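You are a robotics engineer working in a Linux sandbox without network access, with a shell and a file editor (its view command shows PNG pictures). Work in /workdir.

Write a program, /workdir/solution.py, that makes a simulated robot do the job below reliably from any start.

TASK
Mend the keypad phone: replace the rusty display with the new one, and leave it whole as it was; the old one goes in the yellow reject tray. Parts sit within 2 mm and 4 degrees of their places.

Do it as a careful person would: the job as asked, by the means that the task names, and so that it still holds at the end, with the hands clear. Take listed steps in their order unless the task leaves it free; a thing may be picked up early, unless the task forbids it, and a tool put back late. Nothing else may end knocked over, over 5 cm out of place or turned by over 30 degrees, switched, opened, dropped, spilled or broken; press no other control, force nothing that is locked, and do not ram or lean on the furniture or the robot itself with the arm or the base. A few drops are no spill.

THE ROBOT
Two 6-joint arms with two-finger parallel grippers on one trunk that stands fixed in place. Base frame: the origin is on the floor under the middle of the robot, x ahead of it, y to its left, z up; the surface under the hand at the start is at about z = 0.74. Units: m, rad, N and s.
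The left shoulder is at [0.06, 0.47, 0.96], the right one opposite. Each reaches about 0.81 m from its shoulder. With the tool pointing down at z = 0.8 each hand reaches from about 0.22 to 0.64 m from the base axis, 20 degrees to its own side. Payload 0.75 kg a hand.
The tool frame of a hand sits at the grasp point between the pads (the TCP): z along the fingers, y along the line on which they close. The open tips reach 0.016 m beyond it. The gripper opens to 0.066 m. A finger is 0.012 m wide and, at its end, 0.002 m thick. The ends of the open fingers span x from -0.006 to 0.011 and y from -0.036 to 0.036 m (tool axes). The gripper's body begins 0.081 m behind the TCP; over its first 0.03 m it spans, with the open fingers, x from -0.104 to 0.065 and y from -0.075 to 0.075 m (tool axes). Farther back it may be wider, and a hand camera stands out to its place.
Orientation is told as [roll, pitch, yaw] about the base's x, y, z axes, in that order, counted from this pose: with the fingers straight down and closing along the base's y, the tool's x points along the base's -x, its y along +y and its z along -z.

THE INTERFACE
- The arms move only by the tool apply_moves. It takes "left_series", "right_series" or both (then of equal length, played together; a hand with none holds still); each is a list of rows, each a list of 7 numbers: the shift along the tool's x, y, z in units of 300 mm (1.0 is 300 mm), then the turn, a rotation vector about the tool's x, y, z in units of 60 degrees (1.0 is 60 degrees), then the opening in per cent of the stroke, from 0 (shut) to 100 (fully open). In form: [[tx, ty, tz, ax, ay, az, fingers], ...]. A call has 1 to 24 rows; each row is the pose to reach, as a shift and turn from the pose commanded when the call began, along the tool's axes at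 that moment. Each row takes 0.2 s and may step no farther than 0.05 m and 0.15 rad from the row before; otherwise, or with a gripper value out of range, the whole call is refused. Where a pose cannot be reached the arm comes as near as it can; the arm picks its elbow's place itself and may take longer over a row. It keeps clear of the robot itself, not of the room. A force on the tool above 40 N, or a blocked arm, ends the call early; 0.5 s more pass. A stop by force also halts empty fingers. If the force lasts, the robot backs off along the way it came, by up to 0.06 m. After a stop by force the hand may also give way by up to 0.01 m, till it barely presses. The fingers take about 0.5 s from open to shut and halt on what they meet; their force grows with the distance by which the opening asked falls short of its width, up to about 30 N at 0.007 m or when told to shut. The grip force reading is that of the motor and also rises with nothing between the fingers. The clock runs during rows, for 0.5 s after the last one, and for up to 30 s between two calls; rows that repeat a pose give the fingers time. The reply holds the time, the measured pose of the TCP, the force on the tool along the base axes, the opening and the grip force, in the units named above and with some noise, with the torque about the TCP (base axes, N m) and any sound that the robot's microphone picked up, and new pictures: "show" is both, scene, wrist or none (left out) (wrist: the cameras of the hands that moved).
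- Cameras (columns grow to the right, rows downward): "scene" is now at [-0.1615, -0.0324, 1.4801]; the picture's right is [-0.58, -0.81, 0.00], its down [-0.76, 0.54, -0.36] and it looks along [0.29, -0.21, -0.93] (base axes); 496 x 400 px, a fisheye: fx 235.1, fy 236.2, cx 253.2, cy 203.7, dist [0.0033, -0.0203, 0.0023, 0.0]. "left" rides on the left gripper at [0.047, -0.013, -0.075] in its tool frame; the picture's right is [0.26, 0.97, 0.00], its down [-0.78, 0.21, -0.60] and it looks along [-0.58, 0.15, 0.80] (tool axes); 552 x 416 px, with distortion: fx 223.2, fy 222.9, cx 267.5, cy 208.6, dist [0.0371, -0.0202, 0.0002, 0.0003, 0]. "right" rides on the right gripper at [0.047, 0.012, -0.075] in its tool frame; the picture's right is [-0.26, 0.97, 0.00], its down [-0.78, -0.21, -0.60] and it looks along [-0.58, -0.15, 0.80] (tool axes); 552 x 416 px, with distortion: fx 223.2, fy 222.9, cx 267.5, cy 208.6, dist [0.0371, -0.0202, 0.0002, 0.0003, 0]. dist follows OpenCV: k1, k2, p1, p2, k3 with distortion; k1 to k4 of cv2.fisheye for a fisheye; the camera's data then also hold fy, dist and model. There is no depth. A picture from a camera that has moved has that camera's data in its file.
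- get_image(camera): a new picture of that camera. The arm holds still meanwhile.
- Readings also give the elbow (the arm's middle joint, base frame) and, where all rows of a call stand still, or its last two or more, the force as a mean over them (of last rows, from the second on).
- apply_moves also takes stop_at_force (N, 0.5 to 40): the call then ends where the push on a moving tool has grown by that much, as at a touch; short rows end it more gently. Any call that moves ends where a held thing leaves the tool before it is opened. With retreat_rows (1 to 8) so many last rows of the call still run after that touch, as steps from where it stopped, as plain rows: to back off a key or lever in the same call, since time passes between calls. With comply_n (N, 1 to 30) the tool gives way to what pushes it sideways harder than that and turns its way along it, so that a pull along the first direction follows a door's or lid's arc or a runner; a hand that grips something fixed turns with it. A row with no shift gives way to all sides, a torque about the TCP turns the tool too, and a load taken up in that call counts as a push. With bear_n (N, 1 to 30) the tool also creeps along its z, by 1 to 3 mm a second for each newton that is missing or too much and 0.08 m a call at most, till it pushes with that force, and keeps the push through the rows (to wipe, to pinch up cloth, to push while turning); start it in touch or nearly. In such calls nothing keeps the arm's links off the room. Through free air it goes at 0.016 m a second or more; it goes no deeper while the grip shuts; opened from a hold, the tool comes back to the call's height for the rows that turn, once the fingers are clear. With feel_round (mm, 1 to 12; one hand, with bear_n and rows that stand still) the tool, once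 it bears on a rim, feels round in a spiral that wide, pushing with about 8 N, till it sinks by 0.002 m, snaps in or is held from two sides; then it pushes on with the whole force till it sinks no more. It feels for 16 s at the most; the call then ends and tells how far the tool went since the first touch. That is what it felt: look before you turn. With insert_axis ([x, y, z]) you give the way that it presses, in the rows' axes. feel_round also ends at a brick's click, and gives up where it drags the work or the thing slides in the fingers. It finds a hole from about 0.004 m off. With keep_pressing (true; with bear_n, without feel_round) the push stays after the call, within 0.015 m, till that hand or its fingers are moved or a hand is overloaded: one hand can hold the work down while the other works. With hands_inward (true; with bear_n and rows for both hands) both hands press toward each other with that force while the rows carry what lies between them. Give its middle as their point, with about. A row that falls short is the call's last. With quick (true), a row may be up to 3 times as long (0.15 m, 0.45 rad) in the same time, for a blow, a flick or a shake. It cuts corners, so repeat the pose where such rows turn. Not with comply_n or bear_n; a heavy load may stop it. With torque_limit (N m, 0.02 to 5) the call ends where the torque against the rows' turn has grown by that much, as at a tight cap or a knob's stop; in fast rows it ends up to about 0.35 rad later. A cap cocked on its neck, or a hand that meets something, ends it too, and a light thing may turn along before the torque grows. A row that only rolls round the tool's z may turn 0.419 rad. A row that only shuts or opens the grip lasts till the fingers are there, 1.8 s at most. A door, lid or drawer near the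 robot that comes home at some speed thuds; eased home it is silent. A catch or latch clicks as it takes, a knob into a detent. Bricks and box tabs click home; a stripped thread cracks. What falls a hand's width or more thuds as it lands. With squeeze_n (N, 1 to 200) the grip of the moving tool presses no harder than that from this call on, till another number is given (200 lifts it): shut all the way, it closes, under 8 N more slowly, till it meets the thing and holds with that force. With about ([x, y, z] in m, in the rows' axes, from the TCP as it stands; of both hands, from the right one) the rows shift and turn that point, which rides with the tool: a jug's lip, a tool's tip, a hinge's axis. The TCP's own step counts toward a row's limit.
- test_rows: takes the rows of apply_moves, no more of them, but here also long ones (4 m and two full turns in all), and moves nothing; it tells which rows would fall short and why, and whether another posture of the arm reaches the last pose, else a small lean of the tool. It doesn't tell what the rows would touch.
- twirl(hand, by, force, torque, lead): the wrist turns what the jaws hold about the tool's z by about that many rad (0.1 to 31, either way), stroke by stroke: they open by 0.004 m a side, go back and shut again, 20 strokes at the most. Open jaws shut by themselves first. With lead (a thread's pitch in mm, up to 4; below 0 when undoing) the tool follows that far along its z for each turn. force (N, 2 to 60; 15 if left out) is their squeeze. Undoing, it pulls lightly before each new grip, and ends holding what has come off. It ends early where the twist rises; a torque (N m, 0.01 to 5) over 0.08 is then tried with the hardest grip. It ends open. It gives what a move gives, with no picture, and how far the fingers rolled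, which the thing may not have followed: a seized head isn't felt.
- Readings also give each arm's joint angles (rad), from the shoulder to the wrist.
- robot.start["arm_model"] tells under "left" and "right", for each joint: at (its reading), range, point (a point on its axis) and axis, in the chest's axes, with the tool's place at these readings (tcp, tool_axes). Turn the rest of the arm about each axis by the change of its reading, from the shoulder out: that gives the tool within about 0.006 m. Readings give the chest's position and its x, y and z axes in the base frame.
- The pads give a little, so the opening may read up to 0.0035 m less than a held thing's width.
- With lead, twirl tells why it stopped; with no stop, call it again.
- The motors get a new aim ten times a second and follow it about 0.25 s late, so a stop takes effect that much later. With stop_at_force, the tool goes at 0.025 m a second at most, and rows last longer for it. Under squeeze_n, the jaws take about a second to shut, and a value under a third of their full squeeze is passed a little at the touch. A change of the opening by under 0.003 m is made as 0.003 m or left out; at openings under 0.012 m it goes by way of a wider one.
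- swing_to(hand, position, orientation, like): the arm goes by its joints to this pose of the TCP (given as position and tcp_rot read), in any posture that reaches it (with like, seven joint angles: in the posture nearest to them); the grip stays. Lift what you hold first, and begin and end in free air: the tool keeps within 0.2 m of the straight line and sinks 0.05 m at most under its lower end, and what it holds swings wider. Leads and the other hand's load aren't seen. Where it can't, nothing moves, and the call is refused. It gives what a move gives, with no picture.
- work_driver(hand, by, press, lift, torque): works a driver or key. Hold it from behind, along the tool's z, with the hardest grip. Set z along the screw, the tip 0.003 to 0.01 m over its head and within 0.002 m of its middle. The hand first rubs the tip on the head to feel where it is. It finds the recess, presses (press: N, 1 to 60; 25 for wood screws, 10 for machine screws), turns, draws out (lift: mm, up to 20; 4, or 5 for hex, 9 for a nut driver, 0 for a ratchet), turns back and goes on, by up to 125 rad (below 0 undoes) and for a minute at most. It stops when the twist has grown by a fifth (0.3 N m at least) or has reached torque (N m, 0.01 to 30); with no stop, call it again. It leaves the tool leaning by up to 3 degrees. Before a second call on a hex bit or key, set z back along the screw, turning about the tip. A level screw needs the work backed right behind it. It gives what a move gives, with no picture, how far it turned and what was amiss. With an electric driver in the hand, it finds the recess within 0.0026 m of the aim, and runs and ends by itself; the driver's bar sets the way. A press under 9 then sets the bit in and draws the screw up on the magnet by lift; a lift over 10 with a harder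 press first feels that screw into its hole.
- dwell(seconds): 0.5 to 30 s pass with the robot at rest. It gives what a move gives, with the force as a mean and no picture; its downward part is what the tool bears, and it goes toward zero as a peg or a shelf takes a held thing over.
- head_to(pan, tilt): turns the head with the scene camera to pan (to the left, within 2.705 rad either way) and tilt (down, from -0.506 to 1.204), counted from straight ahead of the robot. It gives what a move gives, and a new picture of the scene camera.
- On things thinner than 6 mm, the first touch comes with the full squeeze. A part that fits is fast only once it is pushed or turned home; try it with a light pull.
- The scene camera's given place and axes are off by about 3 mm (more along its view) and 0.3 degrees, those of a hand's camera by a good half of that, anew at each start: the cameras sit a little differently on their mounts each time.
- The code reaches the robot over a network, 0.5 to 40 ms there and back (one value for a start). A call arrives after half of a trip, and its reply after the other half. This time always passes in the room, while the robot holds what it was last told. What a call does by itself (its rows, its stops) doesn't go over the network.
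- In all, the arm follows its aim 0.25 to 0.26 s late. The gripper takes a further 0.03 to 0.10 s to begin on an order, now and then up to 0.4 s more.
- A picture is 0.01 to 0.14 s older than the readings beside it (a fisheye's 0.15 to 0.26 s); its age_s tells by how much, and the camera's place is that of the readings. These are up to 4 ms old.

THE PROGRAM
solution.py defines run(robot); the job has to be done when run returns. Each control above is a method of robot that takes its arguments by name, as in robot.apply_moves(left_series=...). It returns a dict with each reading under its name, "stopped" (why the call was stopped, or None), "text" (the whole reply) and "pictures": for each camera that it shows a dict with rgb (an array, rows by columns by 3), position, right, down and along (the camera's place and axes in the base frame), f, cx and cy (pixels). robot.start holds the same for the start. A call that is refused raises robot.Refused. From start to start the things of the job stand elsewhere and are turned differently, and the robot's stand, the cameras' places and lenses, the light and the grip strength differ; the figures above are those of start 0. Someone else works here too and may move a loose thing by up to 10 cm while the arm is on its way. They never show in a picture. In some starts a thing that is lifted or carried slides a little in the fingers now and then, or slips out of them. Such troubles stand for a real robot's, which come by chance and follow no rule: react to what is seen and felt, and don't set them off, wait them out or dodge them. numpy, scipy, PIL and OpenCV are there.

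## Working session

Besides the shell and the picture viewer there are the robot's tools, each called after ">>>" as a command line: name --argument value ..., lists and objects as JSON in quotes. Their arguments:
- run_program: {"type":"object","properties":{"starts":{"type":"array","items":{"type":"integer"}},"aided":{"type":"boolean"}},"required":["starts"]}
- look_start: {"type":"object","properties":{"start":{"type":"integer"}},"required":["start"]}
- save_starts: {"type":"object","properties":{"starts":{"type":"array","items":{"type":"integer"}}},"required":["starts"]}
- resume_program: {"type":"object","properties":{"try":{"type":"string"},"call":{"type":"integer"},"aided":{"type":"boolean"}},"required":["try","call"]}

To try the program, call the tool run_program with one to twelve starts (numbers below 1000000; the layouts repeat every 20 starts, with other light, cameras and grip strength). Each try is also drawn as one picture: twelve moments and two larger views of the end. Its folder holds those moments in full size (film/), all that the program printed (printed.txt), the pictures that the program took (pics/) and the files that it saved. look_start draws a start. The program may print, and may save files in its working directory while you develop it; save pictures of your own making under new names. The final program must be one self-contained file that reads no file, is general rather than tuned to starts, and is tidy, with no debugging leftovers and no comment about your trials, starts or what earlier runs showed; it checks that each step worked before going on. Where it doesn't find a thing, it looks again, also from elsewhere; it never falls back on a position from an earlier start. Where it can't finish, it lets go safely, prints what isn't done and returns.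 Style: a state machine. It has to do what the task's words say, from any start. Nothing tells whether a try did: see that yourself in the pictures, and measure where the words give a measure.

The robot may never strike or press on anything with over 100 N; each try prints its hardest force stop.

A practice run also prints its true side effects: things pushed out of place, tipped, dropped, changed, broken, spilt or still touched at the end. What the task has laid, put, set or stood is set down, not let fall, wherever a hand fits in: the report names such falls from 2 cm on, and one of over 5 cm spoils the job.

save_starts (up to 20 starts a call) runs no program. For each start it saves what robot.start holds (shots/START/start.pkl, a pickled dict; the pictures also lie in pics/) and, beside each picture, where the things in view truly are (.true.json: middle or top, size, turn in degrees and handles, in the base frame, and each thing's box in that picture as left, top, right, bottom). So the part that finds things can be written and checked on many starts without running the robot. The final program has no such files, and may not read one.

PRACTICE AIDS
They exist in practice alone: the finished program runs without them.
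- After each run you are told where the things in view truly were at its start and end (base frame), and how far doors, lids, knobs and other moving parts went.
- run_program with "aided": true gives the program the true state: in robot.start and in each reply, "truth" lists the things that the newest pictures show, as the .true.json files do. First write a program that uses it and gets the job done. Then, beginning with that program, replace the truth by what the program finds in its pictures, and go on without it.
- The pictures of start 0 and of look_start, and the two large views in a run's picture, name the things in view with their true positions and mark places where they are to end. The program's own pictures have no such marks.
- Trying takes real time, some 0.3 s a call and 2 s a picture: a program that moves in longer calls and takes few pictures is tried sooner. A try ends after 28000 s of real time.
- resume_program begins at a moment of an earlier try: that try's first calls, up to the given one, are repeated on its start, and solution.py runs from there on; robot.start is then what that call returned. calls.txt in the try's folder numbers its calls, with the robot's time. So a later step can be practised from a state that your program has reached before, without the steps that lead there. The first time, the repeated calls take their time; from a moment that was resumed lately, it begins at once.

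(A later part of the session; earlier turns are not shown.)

```bash
cd /workdir; cat src/d_arm.py src/e_things.py
```

```text
# ---------------------------------------------------------------- the arms

DOWN = np.diag([-1.0, 1.0, -1.0])               # the tool's axes at zero roll, pitch and yaw
TIPS = rigid(DOWN, (3.4, 0, 16))                # the hand's frame in the tool's
STROKE = 66.0
JOINTS = [0, 1, 3, 4, 5, 6]                     # the readings that belong to real joints
REACH = 588.0                                   # from shoulder to wrist, elbow still bent

# A joint comes to rest at its aim plus its sag, less its friction in the way that it moved.
SAG = np.array([0, 42.5, 27, 0, 0, 0]) / 1e6                    # per mm of the hand's lever
FRICTION = np.array([2.6, 4.6, 3.2, 2.8, 3.4, 3]) / 1000        # without any load
SCATTER = np.array([1, 1.5, 1.5, 2, 1.5, 2]) / 1000             # of a joint that turns back
STIFFNESS = np.array([115, 262, 235, 70, 90, 12]) * 1000.0      # N mm per rad
# Errors of a pose that count alike when the hand is steered.
ALIKE = np.array([0.25, 0.25, 0.4, 0.012, 0.012, 0.01])
CUBE = np.array(list(product(np.linspace(-1, 1, 17), repeat=3)))


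class Arm:
    """One arm: its kinematics, moves that allow for sag and friction, and its camera."""

    def __init__(self, robot, side, sounds):
        self.robot, self.side, self.sounds = robot, side, sounds
        self.sign = 1 if side == "left" else -1
        self.waiting = frame(350, 170 * self.sign, 890)         # before it meets the other hand
        start, model = robot.start, robot.start["arm_model"][side]
        chest = from_axes(start["chest axes"], start["chest position"])
        axes = np.array(model["axis"])[JOINTS] @ chest[:3, :3].T
        self.axes = axes / norm(axes, axis=1, keepdims=True)
        self.points = apply(chest, 1000 * np.array(model["point"])[JOINTS])
        self.zero = np.array(model["at"])[JOINTS]
        self.limits = np.array(model["range"])[JOINTS]
        self.rest = chest @ from_axes(model["tool_axes"], model["tcp"]) @ TIPS
        self.trim = np.zeros(6)                 # true joint angles less the readings
        self.levelled = self.squared = False    # whether the trims of tilt and heading are known
        self.bias = np.zeros(6)                 # sag that the last moves showed beyond the usual
        self.way = np.zeros(6)                  # in which each joint last moved
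        self.opening = STROKE
        self.read(start)
        self.aim = self.joints - self.give(self.joints)[0]
        self.told_mount = inv(self.pose) @ camera_pose(start["pictures"][side])
        self.mount, self.mount_cov = self.told_mount, spread(2.5, 0.004)

    def forward(self, joints):
        """The hand's pose at these joint angles, and its Jacobian."""
        pose, axes, points = np.eye(4), [], []
        turns = Rotation.from_rotvec(self.axes * (joints - self.zero)[:, None]).as_matrix()
        for turn, axis, point in zip(turns, self.axes, self.points):
            axes.append(pose[:3, :3] @ axis)
            points.append(apply(pose, point))
            pose = pose @ rigid(turn, point - turn @ point)
        pose = pose @ self.rest
        return pose, np.vstack([np.cross(axes, pose[:3, 3] - points).T, np.transpose(axes)])

    def inverse(self, goal, joints):
        scale = np.array([1, 1, 1, 200, 200, 200])
        for _ in range(40):
            pose, jacobian = self.forward(joints)
            jacobian, miss = jacobian * scale[:, None], error(pose, goal) * scale
            if norm(miss) < 1e-3:
                break
            change = solve(jacobian.T @ jacobian + np.eye(6), jacobian.T @ miss)
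            joints = joints + change / max(1, np.abs(change).max() / 0.4)
        return joints

    def give(self, joints):
        """The joints' sag and friction in this posture."""
        sag = -SAG * self.forward(joints)[1][2]
        return sag, FRICTION + 0.48 * np.abs(sag)

    def wrist(self, pose):
        return apply(pose @ inv(self.rest), self.points[4])

    def bearings(self, pose):
        """The heading of the arm's plane, and how far the hand is turned out of it."""
        plane = np.arctan2(*(self.wrist(pose) - self.points[0])[1::-1])
        return np.array([plane, (heading(pose) - plane + np.pi) % (2 * np.pi) - np.pi])

    def reaches(self, pose):
        return 250 < norm(self.wrist(pose) - self.points[1]) < REACH \
            and abs(self.bearings(pose)[1]) < 2.7

    def distance(self, pose):
        return norm(pose[:2, 3] - self.points[0, :2])

    @property
    def pose(self):
        return self.forward(self.joints + self.trim)[0]

    def read(self, reply):
        def own(name):
            return np.array(reply[f"{self.side}_{name}"])

        turn = Rotation.from_euler("xyz", own("tcp_rot")).as_matrix() @ DOWN
        self.angles = own("joint angles")
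        self.joints = self.inverse(rigid(turn, 1000 * own("position")) @ TIPS, self.angles[JOINTS])
        self.width, self.force = 1000 * own("width"), own("force")
        heard = "".join(re.findall("heard:.*", reply.get("text", "")))
        self.sounds += re.findall("snap|pop", heard)

    def picture(self):
        picture = self.robot.get_image(camera=self.side)["pictures"][self.side]
        self.joints = self.inverse(camera_pose(picture) @ inv(self.told_mount), self.joints)
        return View(picture, self.pose @ self.mount)

    def view(self):
        """A new picture, with the fingers marked as hiding what is behind them."""
        view = self.picture()
        for side in (-1, 1):
            view.hide(apply(self.pose, finger_hull(self.width, side)))
        return view

    def find_fingers(self):
        """Learns how the camera sits on the hand from where it sees the open fingers."""
        view = self.picture()
        fits = [view.fit(fingers(self.width), self.pose @ frame(*shift), self.mount_cov)
                for shift in product((-2, 0, 2), (-2, 0, 2), (0,))]
        best = max(fits, key=lambda fit: fit.score)
        if best.score > 0.6:
            self.mount = inv(best.pose) @ view.pose
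        return best.score > 0.6

    def retrim(self, change, seen):
        """Trims the joints so that the hand's pose changes so, but not its place on the table.

        Gives the pose that a thing just seen has then.
        """
        hand = self.pose
        true = change @ hand
        true[:2, 3] = hand[:2, 3]
        self.trim = self.inverse(true, self.joints + self.trim) - self.joints
        return true @ inv(hand) @ seen

    def level(self, seen, height):
        """Trims the joints by a thing known to lie level at this height."""
        return self.retrim(flat(seen, height) @ inv(seen), seen)

    def square(self, run, before, seen):
        """Trims the hand's heading by how a thing seemed to drift while the hand went this run."""
        self.squared = True
        yaw = np.cross(run, (seen - before)[:3, 3])[2] / norm(run) ** 2
        return self.retrim(frame(yaw=yaw if abs(yaw) < 0.2 else 0), seen)

    def swing(self, goal):
        """A move through free air that also makes the motors' aims known again."""
        joints = self.inverse(goal, self.joints + self.trim) - self.trim
        aim, like = joints - self.give(joints)[0], self.angles.copy()
        like[JOINTS] = aim
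        tool = self.forward(aim)[0] @ inv(TIPS)
        self.read(self.robot.swing_to(
            hand=self.side, position=(tool[:3, 3] / 1000).tolist(), like=like.tolist(),
            orientation=Rotation.from_matrix(tool[:3, :3] @ DOWN).as_euler("xyz").tolist()))
        self.aim, self.bias, self.way = aim, np.zeros(6), np.zeros(6)

    def send(self, aims):
        """Gives the motors these aims, one a row."""
        for first in range(0, len(aims), 24):
            origin = self.forward(self.aim)[0] @ inv(TIPS)
            rows = [offset(origin, self.forward(aim)[0] @ inv(TIPS)) / np.repeat([300, np.pi / 3], 3)
                    for aim in aims[first:first + 24]]
            series = [[*row.tolist(), float(100 * self.opening / STROKE)] for row in rows]
            reply = self.robot.apply_moves(**{f"{self.side}_series": series})
            self.read(reply)
            self.aim = aims[first:first + 24][-1]
            if reply["stopped"]:
                self.aim = self.joints
                raise Trouble(f"the {self.side} arm stopped: {reply['stopped']}")

    def drive(self, path):
        """Leads the joints' readings along a path; learns from where they end."""
        at, aims, moved = self.joints, [], np.zeros(6, bool)
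        self.bias = 0.4 * self.bias
        for joints in path:
            moves = np.abs(joints - at) > 3e-4
            self.way = np.where(moves, np.sign(joints - at), self.way)
            moved |= moves
            sag, friction = self.give(joints)
            lead = self.way * friction * np.where(moved, 1, 0.3) - sag - self.bias
            if not aims:
                aims.append(at + lead - 0.15 * self.way * friction)
            at = np.where(moves, joints, at)
            aims.append(at + lead)
        self.send(aims + aims[-1:])
        self.bias += 0.7 * moved * np.clip(self.joints - at, -0.008, 0.008)

    def move(self, *goals, pace=20.0):
        """Straight moves from goal to goal, pace mm a row."""
        joints, path = self.joints + self.trim, []
        for start, goal in zip((self.pose, *goals), goals):
            shift, yaw = (goal - start)[:3, 3], np.sum(self.bearings(goal) - self.bearings(start))
            tilt = offset(frame(yaw=yaw) @ start, goal) * [0, 0, 0, 1, 1, 1]
            count = int(max(norm(shift) / pace, (abs(yaw) + norm(tilt)) / 0.08)) + 1
            for share in np.arange(1, count + 1) / count:
                pose = frame(yaw=share * yaw) @ start @ twist(share * tilt)
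                pose[:3, 3] = start[:3, 3] + share * shift
                stretch = self.wrist(pose) - self.points[1]
                excess = max(norm(stretch) - REACH - 2, 0)
                pose[:3, 3] -= excess * stretch / norm(stretch)
                joints = self.inverse(pose, joints)
                path.append(joints - self.trim)
        if excess > 20 or np.any((path < self.limits[:, 0]) | (path > self.limits[:, 1])):
            raise Trouble(f"the {self.side} arm does not reach that far")
        self.drive(path)

    def steer(self, goal):
        """A small step. The aim is only shifted, as its turns come out too coarse."""
        pose, jacobian = self.forward(self.joints + self.trim)
        aim, aim_jacobian = self.forward(self.aim)
        sag, friction = self.give(self.joints)
        shift, before = np.zeros(3), self.joints
        for size in (10, 2.5, 0.5):
            shifts = shift + size * CUBE
            rest = self.aim + shifts @ inv(aim_jacobian)[:, :3].T + sag + self.bias
            moves = np.clip(before, rest - friction, rest + friction) - before
            cost = norm((moves @ jacobian.T - error(pose, goal)) / ALIKE, axis=1) ** 2
            cost += (moves * self.way < 0) @ norm(jacobian * SCATTER / ALIKE[:, None], axis=0) ** 2
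            best = np.argmin(cost + 0.05 * norm(shifts, axis=1) ** 2)
            shift = shifts[best]
        self.send([self.inverse(frame(*shift) @ aim, self.aim)] * 2)
        moved = np.abs(self.joints - before) > 4e-4
        self.way = np.where(moved, np.sign(self.joints - before), self.way)
        slack = self.joints - self.aim - sag - self.bias
        expected = np.where(moved, -self.way * friction, np.clip(slack, -friction, friction))
        self.bias += 0.6 * np.clip(slack - expected, -0.005, 0.005)

    def push(self, force, rows=2):
        """Bears with this upward force (N) on whatever holds the hand back."""
        load = force * self.forward(self.joints + self.trim)[1][2] / STIFFNESS
        sag, friction = self.give(self.joints)
        self.bias, self.way = np.zeros(6), np.sign(load)
        self.send([self.joints - sag + load + np.clip(3 * load, -friction, friction)] * rows)

    def set_opening(self, opening):
        """Sets the fingers, with the joints bearing on nothing."""
        self.opening = min(opening, STROKE)
        self.push(0, rows=4)


# ---------------------------------------------------------------- things

KEPT, FOUND, SURE = 0.6, 0.7, 0.8   # scores for following a thing, finding it, and trusting it
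LEVEL = np.eye(4)


class Thing:
    """Something whose pose is followed from picture to picture."""

    swing = np.pi / 2           # how far it may be turned from a guess and still look different
    doubt = spread(4, 0.05)     # of a pose that a sweep suggests

    def __init__(self, name, body):
        self.name, self.body = name, body
        self.extent = extent = norm(body.edges[:, :2], axis=1).max()
        self.cell = extent / 25
        self.stance = frame(-min(0.45 * extent, 25), 0, min(20 + extent, 100))   # to look from
        self.pose = self.cov = self.sighting = None
        self.score = 0.0
        self.handled = False                            # until then it lies level and upright

    @property
    def lost(self):
        return self.score < KEPT

    @property
    def plain(self):
        """Whether it was seen so well that no other attitude has to be tried."""
        return self.score > SURE

    def rank(self, view, fits):
        """The fits that may be the thing, the one that explains most edges first."""
        return sorted(fits, key=lambda fit: fit.count * (0.6 - fit.score))

    def take(self, view, fits):
        """Takes the best of these fits if it is good enough."""
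        for fit in self.rank(view, [fit for fit in fits if fit.count >= 25 and fit.score >= KEPT]):
            self.body, self.pose, self.cov, self.score = fit[:4]
            self.sighting = inv(view.pose) @ fit.pose
            return True
        self.score = 0.0
        return False

    def attitudes(self, guess):
        """How it may lie near a guess: groups of (body, floor, tilt), the likeliest first."""
        return [[(self.body, flat(guess, TABLE), LEVEL)]]

    def hints(self, view, group, radius, cell, count):
        """The likeliest bodies and poses for a group of attitudes, best first."""
        hits = [hit for attitude in group
                for hit in view.sweep(*attitude, radius, cell, self.swing, count)]
        return [hit[1:] for hit in sorted(hits, key=lambda hit: -hit[0])]

    def search(self, view, guess, blockers, radius=60, attitudes=None):
        """Finds the thing anywhere round a guess."""
        fits = [view.fit(self.body, guess, self.doubt, blockers, 10)]
        for group in attitudes or self.attitudes(guess):
            fits += [view.fit(body, pose, self.doubt, blockers, 10)
                     for body, pose in self.hints(view, group, radius, self.cell, 2)[:16]]
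            good = [fit for fit in fits if fit.score > FOUND and fit.count > 45 and fit.firm > 0.45]
            if self.take(view, good) and self.plain:
                break
        return not self.lost

    def track(self, view, blockers):
        """Finds the thing close to where it should be; one that is out of sight stays put."""
        if len(view.visible(self.body, self.pose, blockers)) < 30:
            return True
        moved = offset(self.sighting, inv(view.pose) @ self.pose)
        way = min(norm(moved[:3]) + 200 * norm(moved[3:]), 100)
        cov = self.cov + spread(0.15 + 0.03 * way, 0.002 + 0.0002 * way)
        fits = [view.fit(self.body, self.pose, cov, blockers, 3 + 0.07 * way)]
        if fits[0].score < SURE:
            others = [view.fit(self.body, self.pose @ frame(x, y, yaw=yaw), cov + spread(2, 0.04),
                               blockers)
                      for x, y, yaw in [(0, 0, 0), (4, 0, 0), (-4, 0, 0), (0, 3, 0), (0, -3, 0),
                                        (0, 0, 0.07), (0, 0, -0.07)]]
            fits += [fit for fit in others if fit.score > fits[0].score + 0.08]
        return self.take(view, fits)


class Part(Thing):
    """A part of the phone.

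    faces: its shapes upright and overturned; size: length, width and height; seat: its x and
    z in the jig's frame; hold: x and z of the fingertips in its own frame; play: how much
    wider the fingers come over it; guide: how far over its seat it meets its first guide;
    slot: its x and y on the rails; snaps: whether it has to be pressed home.
    """

    swing = np.pi
    doubt = spread(4, 0.2, 0.05)

    def __init__(self, name, faces, size, seat, hold, play, guide=4, slot=None, snaps=False):
        super().__init__(name, faces[0])
        self.faces, self.size, self.hold, self.play = faces, np.array(size), hold, play
        self.guide, self.snaps = guide, snaps
        self.sunk = min(0.7 * guide, 3.2)               # lower than this, its guides hold it
        self.clear = TABLE + seat[1] + guide + 17       # the height at which it is carried
        self.seat, self.slot = frame(seat[0], 0, seat[1]), slot and frame(*slot, 15)
        self.corners = np.array(list(product((-0.5, 0.5), (-0.5, 0.5), (0,)))) * size
        self.short = size[0] + play < STROKE            # the fingers can span its length

    @property
    def overturned(self):
        return self.body is self.faces[1]

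    @property
    def plain(self):
        return self.score > 0.9 and not self.overturned

    def take(self, view, fits):
        """An overturned part looks the same both ways round; it keeps the heading that it had."""
        before = LEVEL if self.lost or not self.overturned else self.pose
        if super().take(view, fits) and self.overturned and self.pose[:3, 0] @ before[:3, 0] < 0:
            self.pose, self.sighting = (pose @ frame(yaw=np.pi) for pose in (self.pose, self.sighting))
            self.cov = self.cov * np.outer(*[(-1, -1, 1, -1, -1, 1)] * 2)
        return not self.lost

    def roll_over(self):
        """Makes its other face the one that is followed."""
        self.body = self.faces[not self.overturned]
        self.pose = self.pose @ frame(z=self.size[2], roll=np.pi)

    def attitudes(self, guess):
        faces = self.faces if self.handled else self.faces[:1]
        angles = (-1.25, -0.85, -0.45, 0.45, 0.85, 1.25)
        tilts = [frame(roll=angle) for angle in angles]
        tilts += [frame(pitch=angle) for angle in (angles if self.short else (-0.22, 0.22))]
        level = [(z, LEVEL) for z in (0, 15, self.seat[2, 3])]
        leaning = [(3 + apply(tilt, self.corners)[:, 2].max(), tilt) for tilt in tilts]
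        return [[(body, flat(guess, TABLE + z), tilt) for z, tilt in group for body in faces]
                for group in (level, leaning)[:len(faces)]]

    def edges_to_push(self):
        """Level directions to push it in, each with points at the top of the side to push on."""
        axes = self.pose[:3, :3].T * self.size[:, None] / 2
        middle, upright = apply(self.pose, (0, 0, self.size[2] / 2)), np.abs(self.pose[2, :3]).argmax()
        top = axes[upright] * np.sign(axes[upright, 2])
        for (along, across), sign in product(permutations({0, 1, 2} - {upright}), (-1, 1)):
            way = sign * axes[along] * (1, 1, 0)
            points = middle + top - sign * axes[along] + np.outer((0, -0.5, 0.5), axes[across])
            if upright == 2:
                points[:, 2] += 0.4 - relief(self.body.solids, self.pose, points)
            yield way / norm(way), points

    def misfit(self, seat):
        """How far its corners are off this seat at most, sideways and upward."""
        shifts = apply(inv(seat) @ self.pose, self.corners) - self.corners
        return np.abs(shifts[:, :2]).max(), shifts[:, 2].max()

    def grasp(self, lean, x=None, z=None, roll=0.0, yaw=0.0):
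        """The hand's pose in the part's frame, its wrist leaning back by so much."""
        x, z = self.hold if x is None else (x, z)
        middle = frame(yaw=yaw) @ frame(x, 0, self.size[2] / 2, roll)
        z += 4.7 * abs(np.sin(lean)) - self.span(middle) / 2 * abs(np.tan(roll))
        return middle @ frame(z=z - self.size[2] / 2, pitch=-lean)

    def span(self, grasp):
        """Its width between the fingers."""
        return np.abs(grasp[:3, 1]) @ self.size

    def bite(self, grasp):
        """How far the fingertips reach past the top edges of its sides."""
        across = np.r_[np.abs(grasp[:2, 1]).round(), 0]
        edges = grasp[:3, 3] * ((1, 1, 0) - across) + np.outer((-1, 1), across * (self.size / 2 - 0.6))
        edges[:, 2] = 0.4 - np.minimum(relief(self.body.solids, LEVEL, edges), 0)
        return apply(inv(grasp), edges)[:, 2].min() + 4.7 * abs(grasp[2, 0])

    def well_held(self, grasp):
        """Whether the fingers reach far enough down to hold it, yet let it sink into its seat."""
        lowest = apply(grasp, hand_points(self.span(grasp)))[:, 2].min()
        return self.bite(grasp) > 1 and lowest > self.hold[1] - 2.2

    def makeshifts(self, pose):
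        """Grasps all round it, each with room beside it for another hand."""
        places = (-9, 9) if self.short else range(-48, 49, 6)
        for yaw in np.arange(0, 4, 1 if self.short else 2) * np.pi / 2:
            tilt = np.arcsin((pose @ frame(yaw=yaw))[2, 1])
            rolls = {np.clip(-share * tilt, -0.4, 0.4).round(1) for share in (0, 0.5, 1)}
            for lean, x, roll in product((0, -0.25, 0.25, -0.5, 0.5), places, rolls):
                yield self.grasp(lean, x, max(self.size[2] - 10, -1.5), roll, yaw)


class Display(Part):
    def __init__(self, name, rusty):
        super().__init__(name, (DISPLAY, DISPLAY_OVER), (46, 38, 4), (21, 29), (0, 1.5), 7, 2.2)
        self.rusty = rusty

    def marks(self, view, pose):
        """Whether the face in this pose shows the orange lead, and whether it shows rust."""
        grid = np.stack(np.meshgrid(np.arange(-20, 21), np.arange(-14, 15), [4]), axis=-1)[:, :, 0]
        red, green, blue = np.moveaxis(view.sample(view.project(apply(pose, grid))), -1, 0)
        tint = (red - green) / (red + green + blue + 30)
        return np.mean(red > 1.6 * blue + 25) > 0.04, np.std(tint[:, 18:39]) > 0.02

    def rank(self, view, fits):
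        """Leaves out the fits of the wrong face, and those on the other display's back."""
        kept, others = [], []
        for fit in super().rank(view, fits):
            lead, rust = self.marks(view, fit.pose)
            if lead != (fit.body is DISPLAY):
                continue
            if lead and rust != self.rusty:
                others.append(fit.pose)
            elif all(norm((fit.pose - pose)[:3, 3]) > 20 for pose in others):
                kept.append(fit)
        return kept
```

```bash
cd /workdir; cat src/f_mender.py
```

```text
# ---------------------------------------------------------------- the job

TRAVEL = TABLE + 85             # the empty fingers clear everything at this height
LEANS = sorted(np.arange(-0.3, 0.46, 0.05), key=lambda lean: abs(lean - 0.01))
EASY_LEAN = 0.22                # a part is rather handed on than gripped with more lean
MEETING = frame(350, 0, 890)    # where one hand takes a part from the other
MAP, MAP_SIZE, MAP_CELL = frame(350, 0, TABLE), 60, 4
TRIES = 12                      # grasps and troubles that one move may take


class Mender:
    """The state machine. Each state is a method that returns the next state."""

    def __init__(self, robot):
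        self.robot, self.sounds = robot, []
        self.arms = [Arm(robot, side, self.sounds) for side in ("right", "left")]
        self.jig, self.rails, self.tray = (
            Thing("jig", JIG), Thing("rails", RAILS), Thing("reject tray", TRAY))
        self.stack = [
            Part("cover", (COVER, COVER_OVER), (116, 50, 15.5), seat=(0, 29.7), hold=(-18, 5),
                 play=11, guide=12, slot=(0, -81), snaps=True),
            Part("battery", (BATTERY, BATTERY_OVER), (53, 34, 5), seat=(-16.05, 37.7),
                 hold=(0, 1.8), play=8, slot=(0, -21)),
            Part("chassis", (CHASSIS, CHASSIS_OVER), (112, 46, 5), seat=(0, 32.7),
                 hold=(-12, 1.5), play=9, guide=5, slot=(0, 35), snaps=True),
            Part("board", (BOARD, BOARD_OVER), (108, 42, 3), seat=(0, 33), hold=(-1, -1.8),
                 play=6, guide=4.5, slot=(0, 95))]
        old, new = Display("rusty display", True), Display("new display", False)
        self.parts = [*self.stack, old, new]
        self.moves = [*((part, self.rails) for part in self.stack), (old, self.tray),
                      *((part, self.jig) for part in [new, *self.stack[::-1]])]
        self.inside = {*self.stack, old}
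        self.arm = None         # the arm that is out over the table
        self.span = STROKE      # how wide the part is between its fingers
        self.grip = None        # the held part's pose in the hand
        self.origin = None      # the pose in which the held part lay
        self.goal = None        # the pose in which the held part is to end
        self.ground = None      # what it is to lie in or on; None for the table
        self.room = None        # map of the free table, as the head's camera last showed it
        self.tries = 0          # spent on the present move
        self.attempt = None     # the hand's pose in the part's frame for a makeshift grasp or push
        self.shift = None       # of that push
        self.failures = []      # poses of the hand that were tried since a part last came up

    @property
    def part(self):
        return self.moves[0][0]

    @property
    def place(self):
        return self.moves[0][1]

    def run(self):
        state = self.survey
        while state:
            try:
                state = state()
            except (Trouble, self.robot.Refused) as trouble:
                print(f"{self.part.name} to {self.place.name}: {trouble}")
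                self.tries += 1
                state = self.recover if self.tries <= TRIES + 2 else self.finish

    # -- states

    def survey(self):
        """Finds the phone."""
        for arm in self.arms:
            arm.find_fingers()
            self.park(arm)
        cover = self.stack[0]
        self.find(cover)
        self.jig.pose = cover.pose @ inv(cover.seat)
        self.find(self.jig)
        for part in self.inside:
            part.pose = self.jig.pose @ part.seat
        return self.look

    def look(self):
        """Sees where the part is, and so what is left to do with it."""
        part, place = self.part, self.place
        if place.lost:
            self.find(place)
        self.find(part)
        if norm((part.pose - place.pose)[:2, 3]) < 60:
            self.watch(place, radius=110)
        arrived = self.arrived()
        if arrived and (place is not self.jig or not part.snaps or self.snapped()):
            return self.advance
        self.tries += 1
        if self.tries > TRIES:
            return self.finish
        if arrived:
            return self.press
        self.origin = flat(part.pose, part.pose[2, 3])
        return self.pick if self.handy() else self.salvage

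    def advance(self):
        part, place = self.moves.pop(0)
        if place is self.jig:
            self.inside.add(part)
        self.tries = 0
        return self.look if self.moves else self.finish

    def pick(self):
        """Takes the part up by its usual grasp."""
        part = self.part
        self.seize(self.plan())
        self.lift()
        if self.ground is not self.jig:
            return self.lay
        return self.insert if part.well_held(inv(self.grip)) else self.put_aside

    def salvage(self):
        """Looks round a part that lies badly, and chooses how to get at it."""
        if self.rails.lost:
            self.find(self.rails)
            self.find(self.part)
        part, view = self.part, self.arm.view()
        for thing in (self.jig, self.rails, self.tray, *self.parts):
            if thing is not part and thing not in self.inside and not thing.lost \
                    and norm((thing.pose - part.pose)[:2, 3]) < 60 + thing.extent:
                self.follow(view, thing, 60)
        if self.handy():
            return self.pick
        ways = [(cost, self.rescue, grasp, None) for cost, grasp in self.free_grasps(part.pose)]
        if min([np.inf] + [way[0] + self.dislike(way[2]) for way in ways]) > 4:
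            ways += [(cost, self.nudge, start, shift) for cost, start, shift in self.free_pushes()]
        if not self.wrong_side_up() and slope(part.pose) < 0.3:
            ways.append((12, self.pick, part.grasp(0), None))
        if not ways:
            raise Trouble("there is no room to grip or push it")
        _, state, self.attempt, self.shift = min(ways, key=lambda way: way[0] + self.dislike(way[2]))
        return state

    def rescue(self):
        """Takes the part up by a makeshift grasp."""
        self.seize(self.attempt)
        self.lift()
        return self.turn_over if self.wrong_side_up() else self.put_aside

    def nudge(self):
        """Pushes the part with the shut fingers to where there is more room."""
        arm, part, length = self.arm, self.part, norm(self.shift)
        self.failures.append(part.pose @ self.attempt)
        arm.set_opening(0)
        self.travel(frame(z=45) @ part.pose @ self.attempt)
        part.track(arm.view(), [])
        self.touch_down(part.pose @ self.attempt, 1)
        arm.push(0)
        start, way = frame(z=0.4) @ arm.pose, self.shift / length
        for done in np.linspace(0, length, int(length / 8) + 2)[1:]:
            arm.move(frame(*done * way) @ start, pace=4)
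            start = frame(z=0.8 * (arm.force[2] > 4)) @ start
            if norm((frame(*done * way) @ start - arm.pose)[:2, 3]) > 7:
                break
        arm.move(frame(*-4 * way) @ arm.pose, frame(z=50) @ arm.pose, pace=6)
        part.pose = frame(*max(done - 12, 0) * way) @ part.pose
        return self.look

    def turn_over(self):
        """Hands an overturned part to the other hand, which so gets it upright."""
        giver, part, grip = self.arm, self.part, self.grip
        taker = self.arms[giver is self.arms[0]]
        square = frame(yaw=quarters(heading(grip)))
        held = MEETING @ frame(roll=-giver.sign * np.pi / 2)
        giver.move(frame(z=MEETING[2, 3] - giver.pose[2, 3]) @ giver.pose, giver.waiting,
                   held @ square @ inv(grip))
        facing = held @ frame(z=part.size[2], roll=np.pi)
        taken = (square @ inv(grip))[0, 3]
        beside = 0 if abs(taken) > 18 else taken - np.copysign(18, taken)
        self.arm, self.grip = taker, None
        part.roll_over()
        try:
            taker.set_opening(STROKE)
            taker.move(taker.waiting, facing @ part.stance)
            floors = [(part.body, facing @ frame(z=z), LEVEL) for z in (-15, 0, 15)]
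            if not part.search(taker.view(), facing, [], attitudes=[floors]):
                raise Trouble("the other hand's camera does not show it")
            yaw = quarters(heading(inv(part.pose) @ facing))
            self.seize(part.grasp(0.15, beside, part.hold[1], yaw=yaw))
        except Trouble:
            self.arm, self.grip = giver, grip
            part.roll_over()
            raise
        finally:
            idle = taker if self.arm is giver else giver
            idle.set_opening(STROKE)
            idle.move(idle.pose @ frame(z=70), idle.waiting)
            self.park(idle)
            self.arm.move(self.arm.waiting)
        return self.put_aside

    def put_aside(self):
        """Chooses where to lay a part that is not held well enough for the phone."""
        part, goals = self.part, self.goals()
        ways = [(self.tray, goal) for goal in goals if self.place is self.tray]
        if part.slot is not None and not self.rails.lost:
            ways.append((self.rails, self.rails.pose @ part.slot))
        spots = self.bare_spots()
        spots = chain((spot for spot in spots if self.transfer(spot, goals)), spots, [self.origin])
        for self.ground, self.goal in chain(ways, ((None, spot) for spot in spots)):
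            if self.brings(self.arm, inv(self.grip), self.goal):
                return self.lay
        raise Trouble("there is no free place to lay it")

    def lay(self):
        """Sets the held part down on the rails, in the tray or on the table."""
        self.carry(self.goal)
        if self.ground:
            spot = inv(self.ground.pose) @ self.goal
            self.watch(self.ground, radius=110)
            self.goal = flat(self.ground.pose @ spot, self.goal[2, 3])
        self.touch_down(self.goal @ inv(self.grip))
        self.release()
        return self.look

    def insert(self):
        """Lowers the held part into its seat, watching it and the jig."""
        self.carry(self.jig.pose @ self.part.seat)
        for _ in range(4):
            self.hover(self.part.guide + 4)
            if self.glide():
                self.release()
                return self.look
            self.lift()
        raise Trouble("it does not sink into its seat")

    def press(self):
        """Pushes the seated part home with the shut fingertips."""
        arm, part = self.arm, self.part
        lean = next((lean for lean in LEANS if arm.reaches(part.pose @ part.grasp(lean, 12, 0))), 0)
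        arm.set_opening(0)
        for x in (0, -35, 12):
            spot = frame(x, 0, part.size[2], pitch=-lean)
            self.travel(frame(z=20) @ part.pose @ spot)
            self.watch(part)
            self.touch_down(part.pose @ spot)
            for force in (10, 14, 18, 22, 26):
                if not self.snapped():
                    arm.push(-force)
            arm.move(frame(z=20) @ arm.pose, pace=6)
            if self.snapped():
                return self.look
        return self.pick

    def recover(self):
        """Gets the hand clear; a part that it still holds is first put down."""
        if self.grip is not None and self.holds():
            self.lift()
            self.arm.swing(self.arm.pose)
            return self.put_aside
        if self.arm:
            self.release()
            self.arm.swing(self.arm.pose)
        if self.tries > TRIES:
            return self.finish
        return self.survey if self.jig.sighting is None else self.look

    def finish(self):
        """Lets go, takes the hands away and tells what is left."""
        try:
            if self.grip is not None:
                height = (self.arm.pose @ self.grip)[2, 3]
                self.touch_down(frame(z=min(self.part.clear - height, 0)) @ self.arm.pose, 65)
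                self.release()
            for arm in self.arms:
                self.park(arm)
        except (Trouble, self.robot.Refused) as trouble:
            print(f"the hands are not clear: {trouble}")
        for part, place in self.moves:
            print(f"not done: {part.name} to {place.name}")

    # -- judging and planning

    def holds(self):
        return abs(self.arm.width - self.span + 1.1) < 2.5

    def snapped(self):
        return self.sounds[-1:] == ["snap"]

    def arrived(self):
        part, place = self.part, self.place
        if place is self.tray:
            where = inv(place.pose) @ part.pose
            return np.all(np.abs(where[:3, 3]) < (26, 36, 10)) and slope(where) < 0.2
        if part.overturned:
            return False
        aside, above = part.misfit(self.goals()[0])
        if place is self.rails:
            return aside < 11 and above < 6
        return aside < 1.5 and above < 1.8 + 1.5 * part.snaps

    def wrong_side_up(self):
        return self.part.overturned and self.place is not self.tray

    def handy(self):
        """Whether the part lies so that its usual grasp is worth a try."""
        part, grasp = self.part, self.part.grasp(0)
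        points = apply(grasp, hand_points(part.span(grasp) + part.play))
        points[:, 2] = np.maximum(points[:, 2], 1)
        return not self.wrong_side_up() and slope(part.pose) < 0.15 and self.dislike(grasp) < 3 \
            and self.gaps(apply(part.pose, points), part.pose).min() > -2.5

    def dislike(self, attempt):
        """What it costs that attempts like this one have failed."""
        misses = [offset(other, self.part.pose @ attempt) for other in self.failures]
        return sum(2 * np.exp(-norm(miss / np.repeat([20, 0.5], 3)) ** 2) for miss in misses)

    def gaps(self, points, pose):
        """How far these points are over all that is round the part, were it in this pose."""
        floor = min(apply(pose, self.part.corners)[:, 2].min(), TABLE + 2)
        solids = [(thing.body.solids, thing.pose)
                  for thing in (self.jig, self.rails, self.tray) if not thing.lost]
        solids += self.part_solids(but=self.part)
        return np.min([points[..., 2] - floor, *(relief(*solid, points) for solid in solids)], 0)

    def goals(self):
        """The poses in which the part may end."""
        if self.place is self.tray:
            return [flat(self.tray.pose, TABLE + 4) @ frame(yaw=yaw)
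                    for yaw in sorted(np.arange(-1.6, 1.7, 0.4), key=abs)]
        return [self.place.pose @ (self.part.seat if self.place is self.jig else self.part.slot)]

    def brings(self, arm, grasp, pose):
        """Whether the arm reaches the part with this grasp, lying in this pose and lifted over it."""
        return all(arm.reaches(flat(pose, z) @ grasp) for z in (pose[2, 3], self.part.clear))

    def transfer(self, source, goals, most=1.0):
        """An arm, a grasp and a goal with which the part gets there in one go, or None."""
        for lean, arm in product([lean for lean in LEANS if abs(lean) < most], self.arms):
            grasp = self.part.grasp(lean)
            if self.brings(arm, grasp, source):
< truncated lines 335-347 >
...ot in self.bare_spots() if self.transfer(spot, goals, most)]
                self.ground, way = None, self.transfer(part.pose, spots, most)
            if way:
                break
        else:
            raise Trouble("no arm reaches")
        arm, grasp, self.goal = way
        if arm is not self.arm and not self.inspect(arm, part, part.pose):
            raise Trouble("the other hand's camera does not show it")
        return grasp

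    def bare_spots(self):
        """Poses in which the part would lie on free table, the roomiest and straightest first."""
        length, width, _ = self.part.size
        spots = np.array(list(product(range(-100, 120, 12), range(-156, 157, 12),
                                      np.arange(-5, 7) * np.pi / 6)))
        run = (length - width) / 2 * np.c_[np.cos(spots[:, 2]), np.sin(spots[:, 2])]
        cells = np.rint([(spots[:, :2] + end * run) / MAP_CELL for end in (-1, 0, 1)]).astype(int)
        room = self.room[cells[..., 0] + MAP_SIZE, cells[..., 1] + MAP_SIZE].min(axis=0) - width / 2
        order = np.argsort(6 * np.abs(spots[:, 2]) - np.minimum(room, 35))
        return [MAP @ frame(x, y, yaw=yaw) for x, y, yaw in spots[order[room[order] > 2]][:900]]

    def free_grasps(self, pose):
        """Costs and makeshift grasps with room for the fingers, were the part in this pose."""
        part, found = self.part, []
        for grasp in part.makeshifts(pose):
            hand, span, bite = pose @ grasp, part.span(grasp), part.bite(grasp)
            if slope(hand) > 0.6 or not self.arm.reaches(hand):
                continue
            rises = np.arange(0, bite - 0.7, 0.6)[:, None, None] * way_in(grasp)
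            points = apply(grasp, np.r_[hand_points(span), hand_points(span + part.play + 1)])
            for rise in rises[self.gaps(apply(pose, points + rises), pose).min(axis=1) > 0][:1, 0]:
                cost = 7 / min(bite - norm(rise), 4) ** 2 + 2 * slope(hand) + 2 * slope(grasp)
                cost += 0.3 * abs(heading(hand)) + norm(grasp[:2, 3]) / 30
                found.append((cost, frame(*rise) @ grasp))
        return found

    def free_pushes(self):
        """Costs, first poses and shifts of the shut fingers for pushing the part."""
        part, found, fingertips = self.part, [], hand_points(0)
        under = apply(part.pose, np.array(list(product(*[np.linspace(-0.45, 0.45, 7)] * 2, (0,)))) * part.size)
        standing, snug = slope(part.pose) > 1.1, min(self.gaps(under, part.pose).min(), 0)
        for (way, edges), length in product(part.edges_to_push(), range(20, 161, 20)):
            end, track = frame(*length * way) @ part.pose, np.linspace(0, 1, 12)[:, None, None] * way
            if end[0, 3] < TABLE_EDGE + 25 or apply(end, part.corners)[:, 0].max() > self.jig.pose[0, 3] + 118 \
                    or self.gaps(under + length * track, end).min() < snug - 1.5:
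                continue
            if standing and abs(way @ part.pose[:3, 2]) > 0.7:
                gain = 3 + abs(length - 40) / 10 + (way @ part.pose[:3, 2] > 0) - part.overturned
            else:
                gain = min([14] + [cost for cost, _ in self.free_grasps(end)])
            for (aside, edge), roll, lean in product(enumerate(edges), (0, -0.3, 0.3), (0, 0.25, 0.45)):
                for depth in (7, 5, 3.5, 2.5, 1.5, 0.7):
                    start = frame(*(edge - 12 * way - (0, 0, depth)), roll, -lean)
                    gaps = self.gaps(apply(start, fingertips) + (length + 12) * track, part.pose)
                    if gaps.min() > 0 and all(self.arm.reaches(frame(*s * way) @ start) for s in (0, length + 12)):
                        start = frame(z=-2.5 if gaps[0].min() < 2 else 0) @ start
                        cost = gain + 1 + way[0] + length / 80 + 2 / depth + (aside > 0) + 2 * slope(start)
                        found.append((cost, inv(part.pose) @ start, (length + 12) * way))
                        break
        return found

    # -- looking

    def overview(self):
        """The head camera's view, with the arms out of the way."""
        if self.arm:
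            self.park(self.arm)
        picture = self.robot.get_image(camera="scene")["pictures"]["scene"]
        view = View(picture, camera_pose(picture))
        rgb = cv2.GaussianBlur(np.log(view.laid_on(MAP, MAP_SIZE, MAP_CELL)[0] + 20), (0, 0), 1)
        plain = norm(np.gradient(rgb, axis=(0, 1)), axis=(0, 3)) < 0.04
        self.room = MAP_CELL * cv2.distanceTransform(plain.astype(np.uint8), cv2.DIST_L2, 5)
        return view

    def guesses(self, thing):
        """Where to look: where it last was, round there, where the head's camera hints, anywhere."""
        if thing.pose is not None:
            last = thing.pose
            yield last, FOUND
            yield from self.scan(thing, *last[:2, 3])
        view, tried = self.without_others(self.overview(), thing), []
        for _, pose in thing.hints(view, thing.attitudes(frame(400, -100))[0], 420, 4, 4):
            if len(tried) < 5 and all(norm((pose - other)[:2, 3]) > 40 for other in tried):
                tried.append(pose)
                yield pose, SURE
        for x, y in product((380, 520), (-60, 120, -240, 280, -420)):
            yield from self.scan(thing, x, y)

    def scan(self, thing, x, y):
        """Searches a wide stretch of the table from high up."""
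        stances = [frame(x - back, y, TABLE + 150, pitch=-back / 400) for back in (40, 80, 120)]
        for stance, arm in product(stances, self.nearest(stances[0])):
            if arm.reaches(stance):
                view = self.without_others(self.view_from(arm, stance), thing)
                if thing.search(view, frame(x, y, TABLE), self.blockers(thing), 140):
                    yield thing.pose, SURE
                return

    def nearest(self, pose):
        """The arms, the one that is best placed for this pose first."""
        return sorted(self.arms, key=lambda arm: arm.distance(pose) - 100 * (arm is self.arm))

    def view_from(self, arm, stance):
        self.take_over(arm)
        self.travel(stance)
        if arm.opening < 40:
            arm.set_opening(STROKE)
        return arm.view()

    def without_others(self, view, thing):
        """The view with the parts hidden that are known to lie elsewhere."""
        for part in self.parts:
            if part is not thing and not part.lost and part not in self.inside:
                view.hide(apply(part.pose, part.body.edges[:, POINT]))
        return view

    def find(self, thing):
        for guess, needed in self.guesses(thing):
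            if any(self.inspect(arm, thing, guess) and thing.score > needed for arm in self.nearest(guess)):
                return
        raise Trouble(f"the {thing.name} is not to be seen")

    def inspect(self, arm, thing, guess):
        """Looks at a place from above; tells whether the thing is there."""
        for _ in range(3):
            level = flat(guess, guess[2, 3])
            stances = (level @ frame(yaw=yaw) @ frame(pitch=-lean) @ thing.stance
                       for yaw in (0, np.pi) for lean in LEANS)
            stance = next(filter(arm.reaches, stances), None)
            if stance is None:
                return False
            if not thing.search(self.view_from(arm, stance), guess, self.blockers(thing)):
                return False
            moved, guess = offset(level, flat(thing.pose, level[2, 3])), thing.pose
            if norm(moved[:2]) < 20 and abs(moved[5]) < 0.3:
                break
        if thing is self.jig:
            thing.pose, arm.levelled = arm.level(thing.pose, TABLE), True
        elif not arm.levelled and not thing.handled and thing.score > SURE:
            thing.pose = arm.level(thing.pose, thing.pose[2, 3])
        if not arm.squared and thing in self.parts and thing.score > SURE:
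            start, before = arm.pose, thing.pose
            arm.move(frame(y=45 * arm.sign) @ start)
            if not self.follow(arm.view(), thing, 30):
                return False
            thing.pose = arm.square((arm.pose - start)[:3, 3], before, thing.pose)
        return True

    def part_solids(self, but=None):
        """The solids and poses of the parts whose places are known."""
        return [(part.body.solids, self.jig.pose @ part.seat if part in self.inside else part.pose)
                for part in self.parts
                if part is not but and (part in self.inside or part.pose is not None)]

    def blockers(self, thing):
        """What may hide the jig, the rails or the tray: the parts, with a margin."""
        if isinstance(thing, Part):
            return []
        return [(solids + (-2, 2, -2, 2, 0, 0), pose) for solids, pose in self.part_solids()]

    def follow(self, view, thing, radius):
        blockers = self.blockers(thing)
        return thing.track(view, blockers) or thing.search(view, thing.pose, blockers, radius)

    def watch(self, thing, radius=30):
        """Takes a picture and brings the thing's pose up to date, and that of a held part."""
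        view, part = self.arm.view(), self.part
        if self.grip is not None:
            part.pose = self.arm.pose @ self.grip
            if not part.track(view, []) and thing is self.jig:
                raise Trouble("it has shifted in the fingers")
            self.grip = inv(self.arm.pose) @ part.pose
            if thing is part:
                return
        if not self.follow(view, thing, radius):
            raise Trouble(f"the {thing.name} is not where it was")

    # -- moving

    def park(self, arm):
        if arm is self.arm:
            arm.move(frame(z=max(TRAVEL + 30 - arm.pose[2, 3], 0)) @ arm.pose)
            self.arm = None
        arm.swing(frame(300, 400 * arm.sign, 960))

    def take_over(self, arm):
        if self.arm is not arm:
            if self.arm:
                self.park(self.arm)
            self.arm = arm

    def travel(self, goal):
        """Moves the hand to a pose by a way that clears everything."""
        arm = self.arm
        if norm((goal - arm.pose)[:2, 3]) > 40:
            for pose in (arm.pose, goal):
                if pose[2, 3] < TRAVEL - 10:
                    arm.move(frame(z=TRAVEL - pose[2, 3]) @ pose)
        arm.move(goal)

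    def seize(self, grasp):
        """Leads the fingers round the part by sight and shuts them on it."""
        arm, part = self.arm, self.part
        self.span, body, part.handled = part.span(grasp), part.body, True
        self.failures.append(part.pose @ grasp)
        arm.set_opening(self.span + part.play)
        self.travel(part.pose @ frame(*30 * way_in(grasp)) @ grasp)
        for height in (part.size[2] - grasp[2, 3] + self.span / 2 * abs(grasp[2, 1]) + 7, 3.5):
            self.watch(part)
            if part.body is not body or norm(offset(arm.pose, part.pose @ grasp)[3:]) > 0.3:
                raise Trouble("it lies otherwise than it seemed")
            arm.move(part.pose @ frame(*height * way_in(grasp)) @ grasp, pace=5)
        miss = np.full(6, np.inf)
        for leeway in np.linspace(1.2, 3, 12):
            self.watch(part)
            before, miss = miss, offset(part.pose @ grasp, arm.pose)
            if norm(miss[:3] / [1.5, 0.8, 0.5]) < leeway or arm.force[2] > 5:
                break
            stalled = miss[2] > 0.5 and abs(miss[2] - before[2]) < 0.15
            (arm.move if stalled else arm.steer)(part.pose @ grasp)
        reached = grasp @ frame(miss[0], 0, miss[2], pitch=miss[4])
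        if part.bite(reached) < 0.4:
            raise Trouble("the fingers do not get round it")
        arm.set_opening(0)
        if not self.holds():
            raise Trouble("the fingers did not close on it")
        self.grip = inv(reached)
        self.watch(part)
        self.inside.discard(part)
        self.sounds.clear()

    def lift(self):
        """Draws the held part up out of whatever holds it, and out from under the phone."""
        arm, start = self.arm, self.arm.pose
        _, y, z = (inv(self.jig.pose) @ start @ self.grip)[:3, 3]
        away = frame(*self.jig.pose[:3, 1] * np.sign(y) * (12 if abs(y) < 70 and z < 22 else 0))
        arm.move(frame(z=5) @ start, pace=2)
        for force in (5, 8, 12, 16, 22):
            if arm.pose[2, 3] > start[2, 3] + 1.5:
                break
            arm.push(force)
        else:
            raise Trouble("it does not come off")
        arm.move(away @ arm.pose, away @ frame(z=self.part.guide + 8) @ start, pace=3)
        self.failures.clear()

    def carry(self, goal):
        """Brings the held part over a goal, low but clear of everything."""
        for pose in (self.arm.pose @ self.grip, goal):
            self.arm.move(flat(pose, self.part.clear) @ inv(self.grip), pace=15)

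    def touch_down(self, pose, depth=14):
        """Lowers the hand to about this pose, till it bears on something."""
        arm = self.arm
        arm.move(frame(z=9) @ pose, pace=6)
        for height in np.arange(7, -depth, -1.5):
            arm.steer(frame(z=height) @ pose)
            if arm.force[2] > 4 or arm.pose[2, 3] > pose[2, 3] + height + 2.5:
                break

    def seat_miss(self):
        """Looks, and tells how far the held part is off its seat."""
        self.watch(self.jig)
        return offset(self.jig.pose @ self.part.seat, self.part.pose)

    def over_seat(self, height):
        return self.jig.pose @ self.part.seat @ frame(z=height) @ inv(self.grip)

    def hover(self, height):
        """Brings the held part square over its seat."""
        self.seat_miss()
        for _ in range(6):
            self.arm.move(self.over_seat(height + 6), self.over_seat(height), pace=3.5)
            miss = self.seat_miss() - [0, 0, height, 0, 0, 0]
            if np.all(np.abs(miss) < [1.2, 1.2, 1.5, 0.015, 0.015, 0.005]):
                break

    def glide(self):
        """Steers the held part down while it is square; tells whether it sank onto its seat."""
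        arm, part = self.arm, self.part
        miss = self.seat_miss()
        height = miss[2]
        for _ in range(40):
            square = norm(miss[:2]) < 0.6 or miss[2] < 0.7 * part.sunk
            height = min(height, miss[2] + 0.5) - 1.3 if square else miss[2] - 0.3
            arm.steer(self.over_seat(height))
            miss = self.seat_miss()
            if arm.force[2] > 5 or height < min(miss[2] - 3, 0):
                break
        if miss[2] > part.sunk + 1.5:
            return False
        arm.push(-4)
        self.watch(self.jig)
        aside, above = part.misfit(self.jig.pose @ part.seat)
        return aside < 1.6 and above < part.sunk

    def release(self):
        """Opens the fingers and takes them up and away."""
        arm, part = self.arm, self.part
        if self.grip is not None:
            part.pose, self.grip = arm.pose @ self.grip, None
        arm.set_opening(self.span + part.play)
        arm.move(frame(z=25) @ arm.pose, pace=6)


def run(robot):
    Mender(robot).run()
```

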